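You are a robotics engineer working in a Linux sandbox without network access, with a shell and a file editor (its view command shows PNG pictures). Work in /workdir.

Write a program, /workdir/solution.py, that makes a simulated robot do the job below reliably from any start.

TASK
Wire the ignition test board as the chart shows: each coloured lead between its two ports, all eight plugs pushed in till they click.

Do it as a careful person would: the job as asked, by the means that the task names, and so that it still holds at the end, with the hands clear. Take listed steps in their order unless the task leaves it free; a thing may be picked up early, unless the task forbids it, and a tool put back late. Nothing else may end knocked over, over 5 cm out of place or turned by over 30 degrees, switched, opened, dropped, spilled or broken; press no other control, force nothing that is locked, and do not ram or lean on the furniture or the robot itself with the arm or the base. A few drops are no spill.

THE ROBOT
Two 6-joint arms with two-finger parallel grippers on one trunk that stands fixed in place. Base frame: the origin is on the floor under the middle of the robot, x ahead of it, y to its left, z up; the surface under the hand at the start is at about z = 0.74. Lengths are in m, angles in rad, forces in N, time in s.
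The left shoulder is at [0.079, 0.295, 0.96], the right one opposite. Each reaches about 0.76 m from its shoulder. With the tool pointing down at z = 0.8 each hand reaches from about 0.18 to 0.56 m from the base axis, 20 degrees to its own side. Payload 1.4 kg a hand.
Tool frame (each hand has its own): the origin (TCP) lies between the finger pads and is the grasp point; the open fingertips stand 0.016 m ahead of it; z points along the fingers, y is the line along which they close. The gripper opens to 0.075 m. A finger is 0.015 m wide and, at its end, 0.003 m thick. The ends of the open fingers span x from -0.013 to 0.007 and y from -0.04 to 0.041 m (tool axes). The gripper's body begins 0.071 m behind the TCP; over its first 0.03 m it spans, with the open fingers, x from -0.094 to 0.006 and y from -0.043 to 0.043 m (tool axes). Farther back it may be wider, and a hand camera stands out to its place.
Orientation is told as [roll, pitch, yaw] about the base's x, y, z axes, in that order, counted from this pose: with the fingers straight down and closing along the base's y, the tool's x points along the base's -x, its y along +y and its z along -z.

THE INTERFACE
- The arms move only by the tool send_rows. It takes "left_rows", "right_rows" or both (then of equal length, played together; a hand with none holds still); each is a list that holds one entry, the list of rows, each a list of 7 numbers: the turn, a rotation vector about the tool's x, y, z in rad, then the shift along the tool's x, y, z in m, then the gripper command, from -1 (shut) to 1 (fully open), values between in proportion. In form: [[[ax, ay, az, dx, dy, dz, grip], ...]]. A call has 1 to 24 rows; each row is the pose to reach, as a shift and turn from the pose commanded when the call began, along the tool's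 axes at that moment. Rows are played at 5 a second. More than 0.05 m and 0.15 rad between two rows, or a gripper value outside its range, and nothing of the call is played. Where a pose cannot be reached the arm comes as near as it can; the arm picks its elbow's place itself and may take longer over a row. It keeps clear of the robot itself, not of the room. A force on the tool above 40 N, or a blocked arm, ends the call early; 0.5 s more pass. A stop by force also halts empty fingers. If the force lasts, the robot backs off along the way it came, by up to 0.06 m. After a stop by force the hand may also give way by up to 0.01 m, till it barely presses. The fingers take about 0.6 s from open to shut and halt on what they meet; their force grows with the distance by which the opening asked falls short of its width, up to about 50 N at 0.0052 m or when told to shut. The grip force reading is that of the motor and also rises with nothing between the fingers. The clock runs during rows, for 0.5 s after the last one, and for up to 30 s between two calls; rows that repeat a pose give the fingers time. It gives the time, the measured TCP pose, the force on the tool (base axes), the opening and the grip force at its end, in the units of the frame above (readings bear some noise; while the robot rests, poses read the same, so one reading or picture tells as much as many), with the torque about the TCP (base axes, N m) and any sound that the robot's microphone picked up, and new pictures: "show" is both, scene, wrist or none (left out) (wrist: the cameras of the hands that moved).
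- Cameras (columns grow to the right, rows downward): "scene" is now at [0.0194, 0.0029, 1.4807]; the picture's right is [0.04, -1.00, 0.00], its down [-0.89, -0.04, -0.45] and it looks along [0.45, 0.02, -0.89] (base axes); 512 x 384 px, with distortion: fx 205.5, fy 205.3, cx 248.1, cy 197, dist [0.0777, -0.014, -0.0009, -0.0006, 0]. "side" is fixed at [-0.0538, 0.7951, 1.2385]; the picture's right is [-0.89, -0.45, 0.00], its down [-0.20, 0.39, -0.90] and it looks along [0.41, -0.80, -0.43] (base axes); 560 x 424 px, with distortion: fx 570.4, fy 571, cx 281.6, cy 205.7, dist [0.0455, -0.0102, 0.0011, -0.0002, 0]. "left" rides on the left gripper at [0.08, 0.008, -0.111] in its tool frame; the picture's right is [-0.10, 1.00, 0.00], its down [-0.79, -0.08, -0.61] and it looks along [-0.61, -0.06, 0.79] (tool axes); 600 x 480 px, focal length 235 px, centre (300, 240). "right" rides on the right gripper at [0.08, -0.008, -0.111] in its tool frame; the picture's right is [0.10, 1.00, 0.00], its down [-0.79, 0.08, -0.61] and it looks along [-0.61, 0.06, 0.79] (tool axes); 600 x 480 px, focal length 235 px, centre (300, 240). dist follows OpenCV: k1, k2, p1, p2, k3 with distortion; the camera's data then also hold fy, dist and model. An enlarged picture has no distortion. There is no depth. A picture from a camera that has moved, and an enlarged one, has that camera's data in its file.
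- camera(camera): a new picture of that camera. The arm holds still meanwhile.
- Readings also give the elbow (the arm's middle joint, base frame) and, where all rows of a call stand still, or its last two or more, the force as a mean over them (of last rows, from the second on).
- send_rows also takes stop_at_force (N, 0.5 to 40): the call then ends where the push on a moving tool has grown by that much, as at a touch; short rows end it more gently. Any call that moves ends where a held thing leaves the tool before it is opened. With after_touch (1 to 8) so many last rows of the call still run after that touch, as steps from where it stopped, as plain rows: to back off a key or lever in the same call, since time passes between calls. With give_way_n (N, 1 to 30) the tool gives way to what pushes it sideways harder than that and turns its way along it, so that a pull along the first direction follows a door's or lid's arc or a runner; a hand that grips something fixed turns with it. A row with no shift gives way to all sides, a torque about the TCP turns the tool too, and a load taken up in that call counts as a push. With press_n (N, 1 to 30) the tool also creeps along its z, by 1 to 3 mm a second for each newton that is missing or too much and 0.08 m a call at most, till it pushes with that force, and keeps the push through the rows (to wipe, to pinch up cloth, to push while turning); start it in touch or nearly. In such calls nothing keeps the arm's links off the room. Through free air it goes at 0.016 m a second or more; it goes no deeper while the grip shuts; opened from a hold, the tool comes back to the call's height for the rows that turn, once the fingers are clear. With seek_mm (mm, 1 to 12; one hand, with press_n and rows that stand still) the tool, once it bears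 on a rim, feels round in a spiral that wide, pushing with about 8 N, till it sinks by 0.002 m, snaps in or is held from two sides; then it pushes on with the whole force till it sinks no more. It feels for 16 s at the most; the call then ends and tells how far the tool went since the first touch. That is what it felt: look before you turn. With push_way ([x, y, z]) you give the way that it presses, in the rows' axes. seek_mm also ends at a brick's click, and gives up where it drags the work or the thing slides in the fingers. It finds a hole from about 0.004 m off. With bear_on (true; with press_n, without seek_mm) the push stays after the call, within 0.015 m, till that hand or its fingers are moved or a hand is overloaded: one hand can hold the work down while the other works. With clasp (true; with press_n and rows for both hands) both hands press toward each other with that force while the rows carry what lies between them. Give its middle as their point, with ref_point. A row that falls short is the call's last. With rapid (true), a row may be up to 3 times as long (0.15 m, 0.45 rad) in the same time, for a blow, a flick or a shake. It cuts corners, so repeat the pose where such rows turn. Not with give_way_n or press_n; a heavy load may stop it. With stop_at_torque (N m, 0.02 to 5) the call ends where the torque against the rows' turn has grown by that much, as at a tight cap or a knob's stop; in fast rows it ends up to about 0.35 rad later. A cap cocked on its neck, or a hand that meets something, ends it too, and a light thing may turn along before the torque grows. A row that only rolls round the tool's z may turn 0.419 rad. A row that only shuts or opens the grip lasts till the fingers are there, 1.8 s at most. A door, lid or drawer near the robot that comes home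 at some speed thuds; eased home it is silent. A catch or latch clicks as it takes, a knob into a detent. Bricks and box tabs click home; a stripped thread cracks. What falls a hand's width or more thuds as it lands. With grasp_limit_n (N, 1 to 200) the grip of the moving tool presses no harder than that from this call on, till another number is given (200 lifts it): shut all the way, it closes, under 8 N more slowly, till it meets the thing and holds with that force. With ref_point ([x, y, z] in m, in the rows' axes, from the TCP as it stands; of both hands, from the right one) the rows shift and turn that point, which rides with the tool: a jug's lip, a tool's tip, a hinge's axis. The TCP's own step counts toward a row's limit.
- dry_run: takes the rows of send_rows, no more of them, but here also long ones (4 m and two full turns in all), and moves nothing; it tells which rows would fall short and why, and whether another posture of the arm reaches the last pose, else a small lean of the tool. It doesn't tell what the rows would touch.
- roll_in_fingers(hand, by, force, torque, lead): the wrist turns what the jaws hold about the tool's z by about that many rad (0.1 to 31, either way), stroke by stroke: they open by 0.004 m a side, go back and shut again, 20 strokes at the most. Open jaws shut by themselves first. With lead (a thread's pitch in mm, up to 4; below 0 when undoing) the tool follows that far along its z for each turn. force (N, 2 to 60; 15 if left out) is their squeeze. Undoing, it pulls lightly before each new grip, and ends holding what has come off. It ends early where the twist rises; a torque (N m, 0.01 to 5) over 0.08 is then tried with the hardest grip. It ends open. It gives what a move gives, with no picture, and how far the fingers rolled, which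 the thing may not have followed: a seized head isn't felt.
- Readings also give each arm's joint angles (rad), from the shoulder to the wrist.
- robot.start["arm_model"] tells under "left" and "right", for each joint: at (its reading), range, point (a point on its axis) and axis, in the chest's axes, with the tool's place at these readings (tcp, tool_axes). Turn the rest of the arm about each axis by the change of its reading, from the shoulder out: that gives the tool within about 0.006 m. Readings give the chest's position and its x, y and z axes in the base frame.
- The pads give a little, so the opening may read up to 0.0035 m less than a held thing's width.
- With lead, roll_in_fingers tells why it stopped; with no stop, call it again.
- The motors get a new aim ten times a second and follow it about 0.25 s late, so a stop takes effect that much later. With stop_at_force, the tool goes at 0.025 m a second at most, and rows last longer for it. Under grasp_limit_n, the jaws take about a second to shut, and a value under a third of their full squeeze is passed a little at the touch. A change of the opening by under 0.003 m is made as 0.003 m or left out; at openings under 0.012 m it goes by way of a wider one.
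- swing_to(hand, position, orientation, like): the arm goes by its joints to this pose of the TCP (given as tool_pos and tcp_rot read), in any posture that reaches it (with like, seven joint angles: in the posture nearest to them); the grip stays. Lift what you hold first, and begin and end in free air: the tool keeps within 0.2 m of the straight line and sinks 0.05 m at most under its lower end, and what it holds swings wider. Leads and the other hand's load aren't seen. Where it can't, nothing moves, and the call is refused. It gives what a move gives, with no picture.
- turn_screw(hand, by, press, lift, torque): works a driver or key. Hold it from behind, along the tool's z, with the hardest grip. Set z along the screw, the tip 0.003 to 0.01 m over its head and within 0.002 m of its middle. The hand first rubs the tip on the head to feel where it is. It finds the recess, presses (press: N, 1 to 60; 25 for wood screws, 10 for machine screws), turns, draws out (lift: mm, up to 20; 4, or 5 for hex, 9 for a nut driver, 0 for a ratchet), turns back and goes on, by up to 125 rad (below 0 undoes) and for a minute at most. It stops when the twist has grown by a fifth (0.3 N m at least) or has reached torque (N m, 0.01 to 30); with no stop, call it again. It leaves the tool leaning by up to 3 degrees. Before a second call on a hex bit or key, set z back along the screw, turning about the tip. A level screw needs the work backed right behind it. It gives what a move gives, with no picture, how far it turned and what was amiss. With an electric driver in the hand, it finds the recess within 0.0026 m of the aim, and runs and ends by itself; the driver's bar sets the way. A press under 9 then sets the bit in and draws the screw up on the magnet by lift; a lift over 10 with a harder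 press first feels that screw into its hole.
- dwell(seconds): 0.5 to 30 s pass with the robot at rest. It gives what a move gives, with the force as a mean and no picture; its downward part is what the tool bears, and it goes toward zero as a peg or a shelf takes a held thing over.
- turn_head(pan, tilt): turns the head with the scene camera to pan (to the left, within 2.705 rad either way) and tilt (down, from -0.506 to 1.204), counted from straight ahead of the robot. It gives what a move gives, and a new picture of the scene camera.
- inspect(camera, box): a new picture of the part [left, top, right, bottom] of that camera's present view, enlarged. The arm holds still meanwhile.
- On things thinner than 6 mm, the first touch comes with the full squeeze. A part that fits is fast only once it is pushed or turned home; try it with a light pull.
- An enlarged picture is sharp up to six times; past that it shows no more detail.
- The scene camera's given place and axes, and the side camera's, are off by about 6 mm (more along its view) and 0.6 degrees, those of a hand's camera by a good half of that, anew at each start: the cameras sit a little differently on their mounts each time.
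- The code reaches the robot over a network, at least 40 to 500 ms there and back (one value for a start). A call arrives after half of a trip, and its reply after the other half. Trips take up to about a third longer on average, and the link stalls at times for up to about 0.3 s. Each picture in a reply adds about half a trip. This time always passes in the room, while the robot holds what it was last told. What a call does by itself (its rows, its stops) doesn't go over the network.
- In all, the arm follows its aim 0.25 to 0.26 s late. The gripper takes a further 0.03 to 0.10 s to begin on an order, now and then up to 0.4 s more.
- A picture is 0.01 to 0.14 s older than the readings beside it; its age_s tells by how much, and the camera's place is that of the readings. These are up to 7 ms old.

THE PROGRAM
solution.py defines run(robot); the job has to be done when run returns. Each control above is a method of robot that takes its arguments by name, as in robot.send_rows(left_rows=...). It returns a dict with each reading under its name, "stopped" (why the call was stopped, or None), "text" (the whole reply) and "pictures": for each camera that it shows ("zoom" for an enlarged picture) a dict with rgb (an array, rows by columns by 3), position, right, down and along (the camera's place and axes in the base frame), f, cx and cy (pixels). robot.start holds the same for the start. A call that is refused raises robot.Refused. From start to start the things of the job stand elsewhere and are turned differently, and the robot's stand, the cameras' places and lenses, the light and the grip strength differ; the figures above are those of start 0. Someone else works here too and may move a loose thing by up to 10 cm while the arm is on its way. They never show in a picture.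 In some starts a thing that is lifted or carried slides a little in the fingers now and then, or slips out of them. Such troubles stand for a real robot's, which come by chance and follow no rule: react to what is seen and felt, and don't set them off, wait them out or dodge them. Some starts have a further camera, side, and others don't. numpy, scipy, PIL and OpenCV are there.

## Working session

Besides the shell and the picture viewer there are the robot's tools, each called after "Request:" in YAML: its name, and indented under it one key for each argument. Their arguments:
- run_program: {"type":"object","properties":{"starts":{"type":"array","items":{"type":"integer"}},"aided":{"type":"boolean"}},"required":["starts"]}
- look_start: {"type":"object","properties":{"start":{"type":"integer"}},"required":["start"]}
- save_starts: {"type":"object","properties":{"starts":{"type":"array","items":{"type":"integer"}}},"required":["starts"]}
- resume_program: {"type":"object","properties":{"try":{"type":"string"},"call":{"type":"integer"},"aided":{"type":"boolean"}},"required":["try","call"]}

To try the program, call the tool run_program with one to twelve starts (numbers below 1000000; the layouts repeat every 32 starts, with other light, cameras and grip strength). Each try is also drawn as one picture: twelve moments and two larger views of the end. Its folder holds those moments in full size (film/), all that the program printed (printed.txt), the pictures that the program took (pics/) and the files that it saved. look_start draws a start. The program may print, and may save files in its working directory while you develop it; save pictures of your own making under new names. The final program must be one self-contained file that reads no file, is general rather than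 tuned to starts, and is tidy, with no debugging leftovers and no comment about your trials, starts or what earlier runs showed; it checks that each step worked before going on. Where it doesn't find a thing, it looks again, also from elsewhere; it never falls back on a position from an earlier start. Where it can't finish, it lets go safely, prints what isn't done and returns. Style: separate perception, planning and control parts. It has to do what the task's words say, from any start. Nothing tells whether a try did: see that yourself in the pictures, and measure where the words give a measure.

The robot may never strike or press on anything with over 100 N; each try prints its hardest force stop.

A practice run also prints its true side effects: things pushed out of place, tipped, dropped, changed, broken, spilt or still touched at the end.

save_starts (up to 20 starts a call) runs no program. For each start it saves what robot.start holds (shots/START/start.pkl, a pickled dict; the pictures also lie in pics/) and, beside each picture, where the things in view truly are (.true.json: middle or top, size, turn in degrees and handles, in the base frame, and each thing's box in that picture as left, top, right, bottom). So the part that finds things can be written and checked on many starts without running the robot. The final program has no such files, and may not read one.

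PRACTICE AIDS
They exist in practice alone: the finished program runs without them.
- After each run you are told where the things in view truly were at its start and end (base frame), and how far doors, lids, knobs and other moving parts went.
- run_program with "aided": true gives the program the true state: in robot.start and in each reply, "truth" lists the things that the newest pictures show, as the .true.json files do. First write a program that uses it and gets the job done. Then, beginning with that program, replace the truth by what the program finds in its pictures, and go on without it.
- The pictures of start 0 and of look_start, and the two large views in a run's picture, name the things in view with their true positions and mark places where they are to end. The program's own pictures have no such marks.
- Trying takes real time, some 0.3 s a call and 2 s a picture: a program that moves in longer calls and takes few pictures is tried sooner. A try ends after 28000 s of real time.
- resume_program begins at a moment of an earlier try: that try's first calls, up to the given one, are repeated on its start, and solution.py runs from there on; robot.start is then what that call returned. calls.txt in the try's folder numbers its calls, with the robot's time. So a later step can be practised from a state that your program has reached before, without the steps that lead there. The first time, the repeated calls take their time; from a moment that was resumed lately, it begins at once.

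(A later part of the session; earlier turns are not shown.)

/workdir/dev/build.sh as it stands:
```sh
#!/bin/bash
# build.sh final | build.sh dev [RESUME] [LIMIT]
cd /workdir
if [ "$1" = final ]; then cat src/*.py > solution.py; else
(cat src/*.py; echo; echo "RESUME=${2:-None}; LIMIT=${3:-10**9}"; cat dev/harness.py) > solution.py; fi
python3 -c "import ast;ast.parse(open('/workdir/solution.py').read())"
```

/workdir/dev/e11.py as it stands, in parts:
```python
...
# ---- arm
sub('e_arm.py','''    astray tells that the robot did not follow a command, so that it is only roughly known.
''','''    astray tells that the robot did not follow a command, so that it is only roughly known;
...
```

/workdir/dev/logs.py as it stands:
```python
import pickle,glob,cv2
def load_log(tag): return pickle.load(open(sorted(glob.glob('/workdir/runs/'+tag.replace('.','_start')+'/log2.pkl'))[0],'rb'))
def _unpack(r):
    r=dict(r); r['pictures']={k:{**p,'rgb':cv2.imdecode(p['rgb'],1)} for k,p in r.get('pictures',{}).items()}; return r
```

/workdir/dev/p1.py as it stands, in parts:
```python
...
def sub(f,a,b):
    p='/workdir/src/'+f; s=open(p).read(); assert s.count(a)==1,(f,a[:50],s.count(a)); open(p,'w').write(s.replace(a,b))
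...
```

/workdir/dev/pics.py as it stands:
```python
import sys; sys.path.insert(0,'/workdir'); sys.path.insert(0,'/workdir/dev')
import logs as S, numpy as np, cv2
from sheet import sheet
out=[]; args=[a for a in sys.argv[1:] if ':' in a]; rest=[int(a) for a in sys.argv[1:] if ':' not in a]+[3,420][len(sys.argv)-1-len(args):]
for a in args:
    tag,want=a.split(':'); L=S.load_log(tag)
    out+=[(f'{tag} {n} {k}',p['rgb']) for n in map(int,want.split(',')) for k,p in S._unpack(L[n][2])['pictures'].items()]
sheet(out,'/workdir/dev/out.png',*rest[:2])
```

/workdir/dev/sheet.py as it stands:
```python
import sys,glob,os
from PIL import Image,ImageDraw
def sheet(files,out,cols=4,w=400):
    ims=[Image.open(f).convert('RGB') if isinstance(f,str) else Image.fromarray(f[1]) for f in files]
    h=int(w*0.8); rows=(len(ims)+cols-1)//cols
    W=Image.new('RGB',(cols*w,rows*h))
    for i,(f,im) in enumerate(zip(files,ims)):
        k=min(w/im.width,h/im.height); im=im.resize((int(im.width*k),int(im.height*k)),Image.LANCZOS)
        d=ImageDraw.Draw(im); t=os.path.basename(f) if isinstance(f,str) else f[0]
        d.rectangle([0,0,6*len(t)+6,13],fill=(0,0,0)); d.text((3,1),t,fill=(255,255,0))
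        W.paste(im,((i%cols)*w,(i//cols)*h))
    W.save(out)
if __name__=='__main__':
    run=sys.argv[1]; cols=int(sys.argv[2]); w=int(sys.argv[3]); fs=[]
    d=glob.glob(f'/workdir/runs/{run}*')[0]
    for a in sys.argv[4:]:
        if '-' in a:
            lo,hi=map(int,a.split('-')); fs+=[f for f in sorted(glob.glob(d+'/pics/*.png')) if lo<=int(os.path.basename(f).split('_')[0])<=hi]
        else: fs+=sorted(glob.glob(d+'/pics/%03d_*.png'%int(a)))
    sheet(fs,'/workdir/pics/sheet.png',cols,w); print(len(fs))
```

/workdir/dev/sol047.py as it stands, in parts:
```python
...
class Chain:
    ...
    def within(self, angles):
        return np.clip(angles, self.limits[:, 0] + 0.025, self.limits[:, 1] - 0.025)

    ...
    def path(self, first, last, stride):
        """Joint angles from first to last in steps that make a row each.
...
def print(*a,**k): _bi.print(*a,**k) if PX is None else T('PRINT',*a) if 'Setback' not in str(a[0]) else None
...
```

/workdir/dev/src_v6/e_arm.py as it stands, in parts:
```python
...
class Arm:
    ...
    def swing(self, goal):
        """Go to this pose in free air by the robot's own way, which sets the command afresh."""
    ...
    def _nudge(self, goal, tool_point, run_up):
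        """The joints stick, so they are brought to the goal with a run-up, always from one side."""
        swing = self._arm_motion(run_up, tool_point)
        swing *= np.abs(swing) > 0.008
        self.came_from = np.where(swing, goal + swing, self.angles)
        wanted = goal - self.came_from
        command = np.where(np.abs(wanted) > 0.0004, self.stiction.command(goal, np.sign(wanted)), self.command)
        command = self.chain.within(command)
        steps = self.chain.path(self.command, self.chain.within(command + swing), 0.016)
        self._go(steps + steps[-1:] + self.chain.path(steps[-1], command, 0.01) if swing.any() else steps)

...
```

```bash
cd /workdir; awk '$1>=186 && $1<=203' runs/047_start72/trace.txt | cut -c1-200; awk '$1>=362 && $1<=380' runs/047_start85/trace.txt | cut -c1-200;  python3 dev/pics.py 047.72:193,196,198 3 480; python3 - <<'E'
import sys; sys.path.insert(0,'/workdir/dev')
import logs as S, numpy as np
L=S.load_log('047.72')
for n in range(190,201):
    e=L[n]; r=e[2]
    print(n,e[0],[len(v[0]) for k,v in e[1].items() if k.endswith('rows')],r.get('left_tool_pos'),r.get('left_ft_force'),r.get('left_joint angles'))
E
```

```text
188 CHOOSE t=259 left red A 4.05 [-164.5 210.9 -35.0] hd76 dip4 truth-err[0.4 -0.5 -1.4] dip0 lean33 roll6 c0.1 crowd [0.0, 0.0, 0.0, 1.0, 0.0, 1.0]
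191  loc  err[7.6 12.1 2.8][1.1 0.1 3.2]
192  plug [-164.3 210.9 -35.6] hd77 dip1 sh0.91 truth-err[0.6 -0.4 -1.7] dip0 miss [4.6 0.7 -49.0]
192  replan lean33 roll6 c0.4
194  plug [-164.2 210.2 -35.0] hd76 dip0 sh0.91 truth-err[0.7 -1.1 -1.1] dip0 miss [4.2 -7.1 -23.2]
196  plug [-164.7 210.6 -34.8] hd77 dip-0 sh0.92 truth-err[0.3 -0.8 -0.8] dip0 miss [1.0 -3.0 -25.1]
198  plug [-165.4 210.2 -35.6] hd76 dip-0 sh0.91 truth-err[-0.5 -1.1 -1.6] dip0 miss [-1.9 -0.0 -10.4]
199 TXT ['stopped in row 1 (left hand): the force on the tool passed its limit at 40 N (the readings are from after the stop); the commanded pose is now the measured one']
199 SETBACK the left arm was stopped on its way
203 CHOOSE t=288 right green D 6.6 [-170.2 -195.5 -34.2] hd-125 dip-0 truth-err[0.9 -0.3 -0.2] dip4 lean33 roll-0 c0.0 crowd [0.0, 0.0, 0.0, 1.0, 0.0, 1.0]
362 CHOOSE t=437 right yellow 4 -29.06 [-121.1 60.2 -35.3] hd122 dip4 truth-err[0.2 0.1 -1.7] dip0 lean28 roll-6 c0.6 crowd [0.0]
364  loc  err[-0.9 3.2 0.4][0.7 -2.3 2.9]
365  plug [-121.2 60.3 -35.4] hd123 dip5 sh0.76 truth-err[0.1 0.1 -1.9] dip0 miss [3.1 -5.1 -59.1]
365  replan lean31 roll-12 c0.3
367  plug [-118.3 61.0 -35.1] hd124 dip-0 sh0.84 truth-err[2.9 0.8 -1.1] dip0 miss [-2.9 -2.6 -26.8]
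369  plug [-118.6 62.1 -35.4] hd124 dip-1 sh0.83 truth-err[2.5 1.9 -1.3] dip0 miss [-0.3 1.2 -10.5]
371  plug [-117.7 62.0 -35.3] hd125 dip-2 sh0.80 truth-err[3.4 1.8 -1.2] dip0 miss [-0.8 0.3 -3.3]
371  closein True open21 [-0.8 0.3 3.3] lean25 given23
372  grip 0.0 0.0104
373 SETBACK the right hand does not hold a plug
373 REST [-181.4 25.3 -9.1] [-0.53 0.72 0.44]
374 TXT ['stopped in row 1 (right hand): the held thing left the tool; the commanded pose is now the measured one']
374 SETBACK the right arm was stopped on its way
374 PRINT While clearing off: the right arm was stopped on its way
375  grip 0.026 0.026
379 CHOOSE t=462 left yellow 4 -19.01 [-117.7 62.0 -35.3] hd125 dip-2 truth-err[-1.6 -1.2 -1.2] dip0 lean5 roll-0 c8.2 crowd [0.0]
190 send_rows [3] [0.2695, 0.2511, 0.8054] [0.0, -0.7, 0.2] [0.716, 0.375, 0.0, 2.363, 0.686, 1.965, -1.122]
191 camera [] None None None
192 inspect [] None None None
193 send_rows [5] [0.2699, 0.2469, 0.7804] [0.4, -0.1, 0.5] [0.756, 0.456, 0.0, 2.414, 0.51, 2.011, -1.045]
194 inspect [] None None None
195 send_rows [4] [0.2672, 0.2511, 0.7821] [-0.9, 1.1, 2.1] [0.75, 0.436, 0.0, 2.433, 0.51, 2.011, -1.051]
196 inspect [] None None None
197 send_rows [4] [0.2651, 0.2528, 0.766] [-0.4, 1.0, 1.0] [0.752, 0.546, 0.0, 2.393, 0.508, 2.014, -1.054]
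198 inspect [] None None None
199 send_rows [1] [0.2646, 0.251, 0.757] [-1.2, -1.7, 1.7] [0.763, 0.607, 0.0, 2.361, 0.513, 2.014, -1.052]
200 send_rows [24] [0.3266, 0.4266, 1.0386] [-0.4, -0.8, -1.5] [-0.436, -0.515, 0.0, 2.178, 0.611, 1.524, -0.22]
```

View /workdir/dev/out.png

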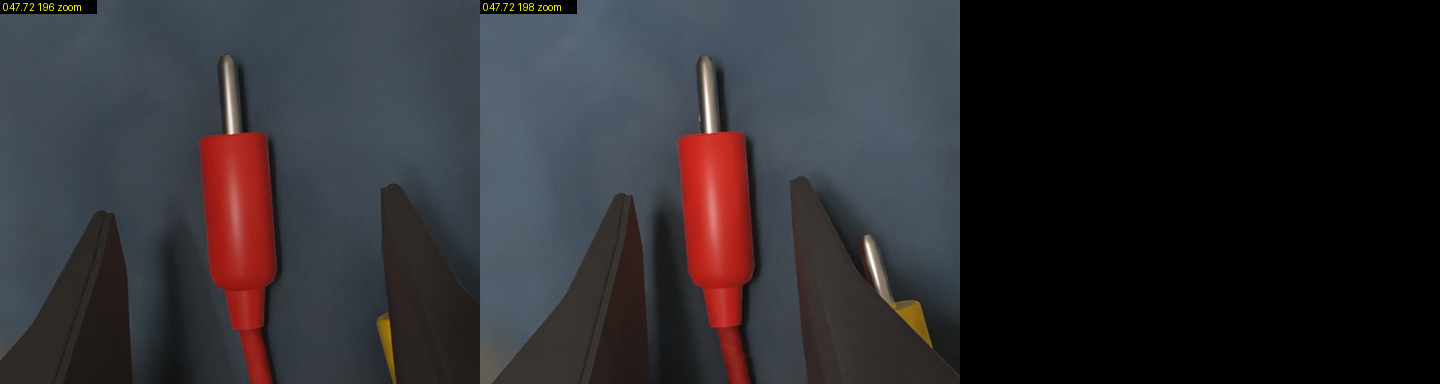

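```bash
cd /workdir/dev; cat > e3.py <<'E'
from p1 import *
sub('e_arm.py','''        steps = self.chain.path(self.command, self.chain.within(command + swing), 0.016)
''','''        steps = self.chain.path(self.command, self.chain.within(command + swing), 0.016 if swing.any() else 0.007)
''')
E
python3 e3.py; cd ..; python3 dev/lint.py; sed -n 132,400p src/b_board.py
```

```text
undefined set()
unused set()
long [] 1956


def find_holes(views, frame):
    """For each port whose hole is seen, the view that shows it and its pixel there."""
    step, reach, slack = 0.5 * MM, 70, 20
    owner = {name: clearest(views, apply(frame, [0, y, 0])) for name, y in PORT_Y.items()}
    scores = {name: hole_scores(owner[name], frame, name, reach, step) for name in PORT_Y}
    spread = {name: cv2.dilate(s, np.ones((7, 19))) for name, s in scores.items()}
    options = []
    for slant in np.radians(np.arange(-2.4, 2.5, 0.6)):
        skew = {name: int(round(slant * y / step)) for name, y in PORT_Y.items()}
        total = sum(np.roll(spread[name], -skew[name], 0) for name in PORT_Y)[slack:-slack, slack:-slack]
        options.append((total.max(), best_index(total) + slack, skew))
    _, (row, col), skew = max(options, key=lambda option: option[0])
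    holes = {}
    for name, y in PORT_Y.items():
        top, left = max(row + skew[name] - 7, 0), col - 13
        window = scores[name][top:top + 15, left:left + 27]
        peak = summit(window)
        if peak is not None and window.max() > 0.6:
            offset = (peak[::-1] + (top, left) - reach) * step
            holes[name] = owner[name], owner[name].project(apply(frame, [offset[0], y + offset[1], 0]))
    return holes


Landmark = namedtuple("Landmark", "middle corners image")


class Board:
    """The test board: its place, its ports and the look of its printing."""

    def __init__(self, views, rough):
        holes = find_holes(views, rough)
        if len(holes) < len(PORT_Y):
            raise Setback("the board's ports were not all seen")
        eye = views[0].eye

        def misfit(x):
            error, frame = twist(x[3:], eye), board_frame(*x[:3])
            misses = [view.moved(error).project(apply(frame, [0, PORT_Y[name], 0])) - pixel
                      for name, (view, pixel) in holes.items()]
            return np.r_[np.ravel(misses) / 0.4, x[3:6] / 0.008, x[6:] / 0.007]

        fit = least_squares(misfit, np.r_[rough[:2, 3], turn_vector(rough[:3, :3])[2], np.zeros(6)])
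        if np.abs(fit.fun).max() > 5:
            raise Setback("the board's ports do not line up")
        self.frame = board_frame(*fit.x[:3])
        self.scene_error = twist(fit.x[3:], eye)
        self.top = self.frame[2, 3]
        self.seated = set()
        self.ports = {name: view.moved(self.scene_error).on_level(pixel, self.top)
                      for name, (view, pixel) in holes.items()}
        views = [view.moved(self.scene_error) for view in views]
        patches = [(0, y, 0, 0.008, 0.010) for y in PORT_Y.values()]
        patches += [(LETTER_X, y, 0, 0.0115, 0.014) for y in PORT_Y.values()]
        labels = [self._landmark(views, LABEL_X, y, PLATE_HEIGHT - PORT_HEIGHT, 0.0095, 0.012)
                  for y in np.linspace(-0.256, 0.256, 39)]
        ink = np.array([label.image[12:-12, 30:-30].std(1).mean() for label in labels])
        self.landmarks = [self._landmark(views, *patch) for patch in patches]
        self.landmarks += [label for label, amount in zip(labels, ink) if amount > 0.2 * ink.max()]

    def _landmark(self, views, x, y, z, half_x, half_y):
        xs, ys = (np.linspace(-half, half, int(half / (0.15 * MM))) for half in (half_x, half_y))
        points = self.point(grid(x + xs, y + ys, z))
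        view = clearest(views, self.point([x, y, z]))
        return Landmark(self.point([x, y, z]), points[[0, 0, -1, -1], [0, -1, -1, 0]],
                        view.sample(view.grey, points, cv2.INTER_CUBIC))

    def point(self, local):
        return apply(self.frame, local)

    def local(self, points):
        return apply(inverse(self.frame), points)

    def port_holding(self, plug):
        """The port in which this plug stands, or None."""
        for name, hole in self.ports.items():
            if plug.axis[2] < -0.95 and plug.tip[2] < self.top and np.linalg.norm((plug.tip - hole)[:2]) < 0.007:
                return name
        return None

    def ground(self, points, margin=0.0):
        """The height of the table, the plate or the port blocks under, or this near, these points."""
        x, y, _ = np.moveaxis(self.local(points), -1, 0)
        on_plate = (x > PLATE_FRONT - margin) & (x < PLATE_BACK) & (np.abs(y) < PLATE_SIDE + margin)
        blocks = (np.abs(y) < 0.094 + margin) & (x < 0.093)
        for port_y in PORT_Y.values():
            blocks = blocks | ((np.abs(y - port_y) < 0.021 + margin) & (x < 0.034))
        return TABLE_Z + np.where(blocks & (x > BLOCK_FRONT - margin), PORT_HEIGHT, on_plate * PLATE_HEIGHT)

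    def obstacles(self, points, margin):
        """As ground, with the seated plugs and the parts that stand behind the ports."""
        x, y, _ = self.local(points).T
        heights = np.where(x > 0.035, self.top + 0.015, self.ground(points, margin))
        for port in self.seated:
            heights[np.hypot(x, y - PORT_Y[port]) < 0.012 + 2 * margin] = self.top + 0.042
        return heights


def landmark_scores(view, landmark, reach):
    """Correlation of a landmark with the view, for shifts up to reach; None if unseen."""
    corners = view.project(landmark.corners) - 0.5
    if view.depth(landmark.corners).min() < 0.04 or cv2.contourArea(corners.astype(np.float32)) < 50:
        return None
    low, high = np.floor(corners.min(0)).astype(int), np.ceil(corners.max(0)).astype(int) + 1
    first, last = np.maximum(low - reach, 0), np.minimum(high + reach, view.size)
    if (last - first < high - low + 2).any():
        return None
    rows, cols = landmark.image.shape
    warp = cv2.getPerspectiveTransform(
        np.float32([[0, 0], [cols - 1, 0], [cols - 1, rows - 1], [0, rows - 1]]),
        np.float32((corners - low + 0.5) * 3 - 0.5))
    size = tuple(int(v) for v in high - low)
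    model, inside = (
        cv2.resize(cv2.warpPerspective(image, warp, (3 * size[0], 3 * size[1]), borderMode=mode),
                   size, interpolation=cv2.INTER_AREA)
        for image, mode in ((landmark.image, cv2.BORDER_REPLICATE),
                            (np.ones_like(landmark.image), cv2.BORDER_CONSTANT)))
    inside = (inside > 0.9).astype(np.float32)
    count = inside.sum()
    if count < 30:
        return None
    model = (model - (model * inside).sum() / count) * inside
    image = view.grey[first[1]:last[1], first[0]:last[0]]
    image = image - image.mean()
    total, squares = (cv2.matchTemplate(v, inside, cv2.TM_CCORR) for v in (image, image * image))
    contrast = np.sqrt(np.maximum(squares - total ** 2 / count, 0) + 9 * count)
    found = cv2.matchTemplate(image, model / np.linalg.norm(model), cv2.TM_CCORR) / contrast
    scores = np.zeros((2 * reach + 1, 2 * reach + 1), np.float32)
    left, top = first - low + reach
    scores[top:top + found.shape[0], left:left + found.shape[1]] = found
    return scores


def likely_turns(view, board, reach):
    """The small turns of the camera that bring most landmarks onto the picture, the best first."""
    votes = np.zeros((2 * reach + 1, 2 * reach + 1), np.float32)
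    for landmark in board.landmarks:
        scores = landmark_scores(view, landmark, reach)
        if scores is not None:
            votes += cv2.dilate(ramp(scores, 0.55, 1), np.ones((13, 13)))
    votes = cv2.GaussianBlur(votes, (0, 0), 3)
    peaks = np.argwhere((votes == cv2.dilate(votes, np.ones((19, 19)))) & (votes > 0.2 * votes.max()))
    peaks = (np.array(sorted(peaks, key=lambda peak: -votes[tuple(peak)])[:4]) - reach) * 0.8 / view.focal[0]
    return [np.r_[view.pose[:3, :3] @ [down, -right, 0], 0, 0, 0] for down, right in peaks]


def match_landmarks(view, board, change, stages):
    """Refine a camera's turn and shift; gives the weight of the landmarks that then agree, and the result."""
    for reach, spread in stages:
        placed, found = view.moved(twist(change, view.eye)), []
        for landmark in board.landmarks:
            scores = landmark_scores(placed, landmark, reach)
            peak = None if scores is None or scores.max() < 0.65 else summit(scores)
            if peak is not None:
                found.append((landmark.middle, placed.project(landmark.middle) + peak - reach, scores.max() - 0.55))
        if len(found) < 4:
            return 0.0, change
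        points, pixels, merits = (np.array(values) for values in zip(*found))

        def misses(x):
            return view.moved(twist(x, view.eye)).project(points) - pixels

        for scale in (3 * spread, 1.5 * spread, spread):
            weights = 1 / scale / (1 + (misses(change) ** 2).sum(1, keepdims=True) / (2 * scale) ** 2)
            change = least_squares(
                lambda x: np.r_[(misses(x) * weights).ravel(), x[:3] / 0.06, x[3:] / 0.012],
                change, method="lm").x
    agree = np.linalg.norm(misses(change), axis=1) < 1.0
    return merits[agree].sum() * (agree.sum() >= max(5, 0.6 * len(found))), change


def register(view, board, rough):
    """The motion that puts a hand camera where the board shows it to be, or None.

    The holes look alike, so a rough match has to beat those one port to either side.
    """
    def weight(fit):
        return fit[0] * (1 - np.linalg.norm(fit[1][3:]) / 0.1)

    fine = [(9, 1.2), (4, 0.6), (3, 0.4)]
    fits = [match_landmarks(view, board, np.zeros(6), fine)]
    if rough:
        fits += [match_landmarks(view, board, change, [(22, 4.0), (12, 2.0)] + fine)
                 for change in likely_turns(view, board, 56)]
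        best, pitch = max(fits, key=weight)[1], np.r_[0, 0, 0, board.ports["2"] - board.ports["3"]]
        fits += [match_landmarks(view, board, best + way * pitch, [(12, 2.0)] + fine) for way in (-1, 1)]
    best = max(fits, key=weight)
    return twist(best[1], view.eye) if weight(best) > 0 else None


# ---- Colours and the chart -----------------------------------------------------------

def colour_map(rgb, colour):
    """From 0 to 1, how much each pixel looks like a lead of this colour."""
    r, g, b = np.moveaxis(cv2.GaussianBlur(rgb, (0, 0), 0.7), -1, 0)
    if colour == "red":
        return ramp((r - np.maximum(g, b)) / (r + 20), 0.2, 0.42) * ramp((g - b) / (r + 20), 0.3, 0.18)
    if colour == "green":
        return ramp((g - np.maximum(r, b)) / (g + 20), 0.04, 0.2)
    if colour == "yellow":
        return ramp((np.minimum(r, g) - b) / (g + 20), 0.3, 0.52) * ramp(g / (r + 1), 0.6, 0.72)
    mat = (b > 1.2 * r) & (b > g) & (b > 35)
    level = np.median(g[mat]) if mat.mean() > 0.03 else 0.5 * np.percentile(g, 95)
    least, most = np.minimum(np.minimum(r, g), b), np.maximum(np.maximum(r, g), b)
    return ramp(least / level, 1.1, 1.55) * ramp(least / (most + 1), 0.62, 0.76)


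def without_glare(tint, grey, width):
    """Fill in the pale streaks, up to so many pixels wide, that the light leaves on coloured things."""
    kernel = np.ones((2 * int(width / 2 + 0.5) + 1,) * 2)
    glaring = grey >= cv2.dilate(cv2.GaussianBlur(grey, (0, 0), 0.7) * (tint > 0.9), kernel) - 10
    return np.where(glaring, cv2.morphologyEx(tint, cv2.MORPH_CLOSE, kernel), tint)


def square_chart(view):
    """The wiring diagram seen square on, with its black box at a fixed place."""
    light = view.rgb.max(-1)
    dark = (light < 0.48 * np.percentile(light, 85)).astype(np.uint8)
    solid = cv2.morphologyEx(cv2.morphologyEx(dark, cv2.MORPH_OPEN, np.ones((3, 3))),
                             cv2.MORPH_CLOSE, np.ones((5, 5)))
    for outline in cv2.findContours(solid, cv2.RETR_LIST, cv2.CHAIN_APPROX_NONE)[0]:
        hull = cv2.convexHull(outline)[:, 0]
        left, top, width, height = cv2.boundingRect(hull)
        if min(left, top, *(view.size - (left + width, top + height))) < 3:
            continue
        if width < view.size[0] / 8 or not 1.1 < width / height < 2.6:
            continue
        corners = [hull[np.argmax(hull @ way)] for way in ([-1, -1], [1, -1], [1, 1], [-1, 1])]
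        warp = cv2.getPerspectiveTransform(np.float32(corners),
                                           np.float32([[220, 0], [420, 0], [420, 150], [220, 150]]))
        yield cv2.warpPerspective(view.rgb, warp, (640, 200), flags=cv2.INTER_CUBIC)


def port_columns(chart):
    """The columns of the diagram's large port letters, from left to right."""
    grey = chart.mean(-1)
    ink = grey < 0.55 * np.percentile(grey, 80)
    ink[:, 224:416] = ~ink[:, 224:416]
    ink[:, 212:224] = ink[:, 416:426] = False
    strokes = cv2.morphologyEx(ink[48:120].astype(np.uint8), cv2.MORPH_OPEN, np.ones((3, 3)))
    _, _, stats, _ = cv2.connectedComponentsWithStats(strokes)
    columns = np.sort([left + width // 2 for left, top, width, height, _ in stats[1:]
                       if top > 0 and top + height < 72 and height > 25 and 12 < width < 45])
    return [*columns[columns < 220][-3:], *columns[(columns > 220) & (columns < 420)], *columns[columns > 420][:2]]


def wire_colour(strip):
    """The colour of the drawn wire that runs down through this strip, or None."""
    for colour in ("red", "yellow", "green"):
        if colour_map(strip, colour).mean() > 0.08:
            return colour
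    shade = strip.mean((0, 2))
    return "white" if shade.min() < 0.85 * np.median(shade) else None


def read_chart(view):
    """For each wired port, the colour that the chart gives it."""
    for chart in square_chart(view):
        columns = port_columns(chart)
        if len(columns) == len(PORT_Y):
            wires = {name: wire_colour(chart[162:182, max(col - 17, 0):col + 18])
                     for name, col in zip(PORT_Y, columns)}
            if all(list(wires.values()).count(colour) == 2 for colour in COLOURS):
                return {name: colour for name, colour in wires.items() if colour}
    raise Setback("the chart could not be read")
```

```bash
cd /workdir; dev/build.sh final; cp solution.py dev/final048.py; cp -r src dev/src_v7; grep -n -i -E "truth|pickle|open\(|debug|trial [0-9]|start [0-9]" solution.py; wc -l solution.py; tail -20 solution.py
```

```text
1955 solution.py
                setbacks += 8
                self.planner.empty_places.clear()
            elif transfer.move.port not in self.board.seated:
                setbacks += 1
                self.planner.failures.append(transfer.move)


def run(robot):
    job = Job(robot)
    try:
        job.prepare()
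    except Setback as trouble:
        print("Nothing is wired:", trouble)
        return
    job.wire()
    undone = [port for colour in COLOURS for port in job.open_ports(colour)]
    if undone:
        print("Not done:", ", ".join("%s plug in port %s" % (job.wires[port], port) for port in undone))
    else:
        print("All eight plugs have clicked into their ports.")
```

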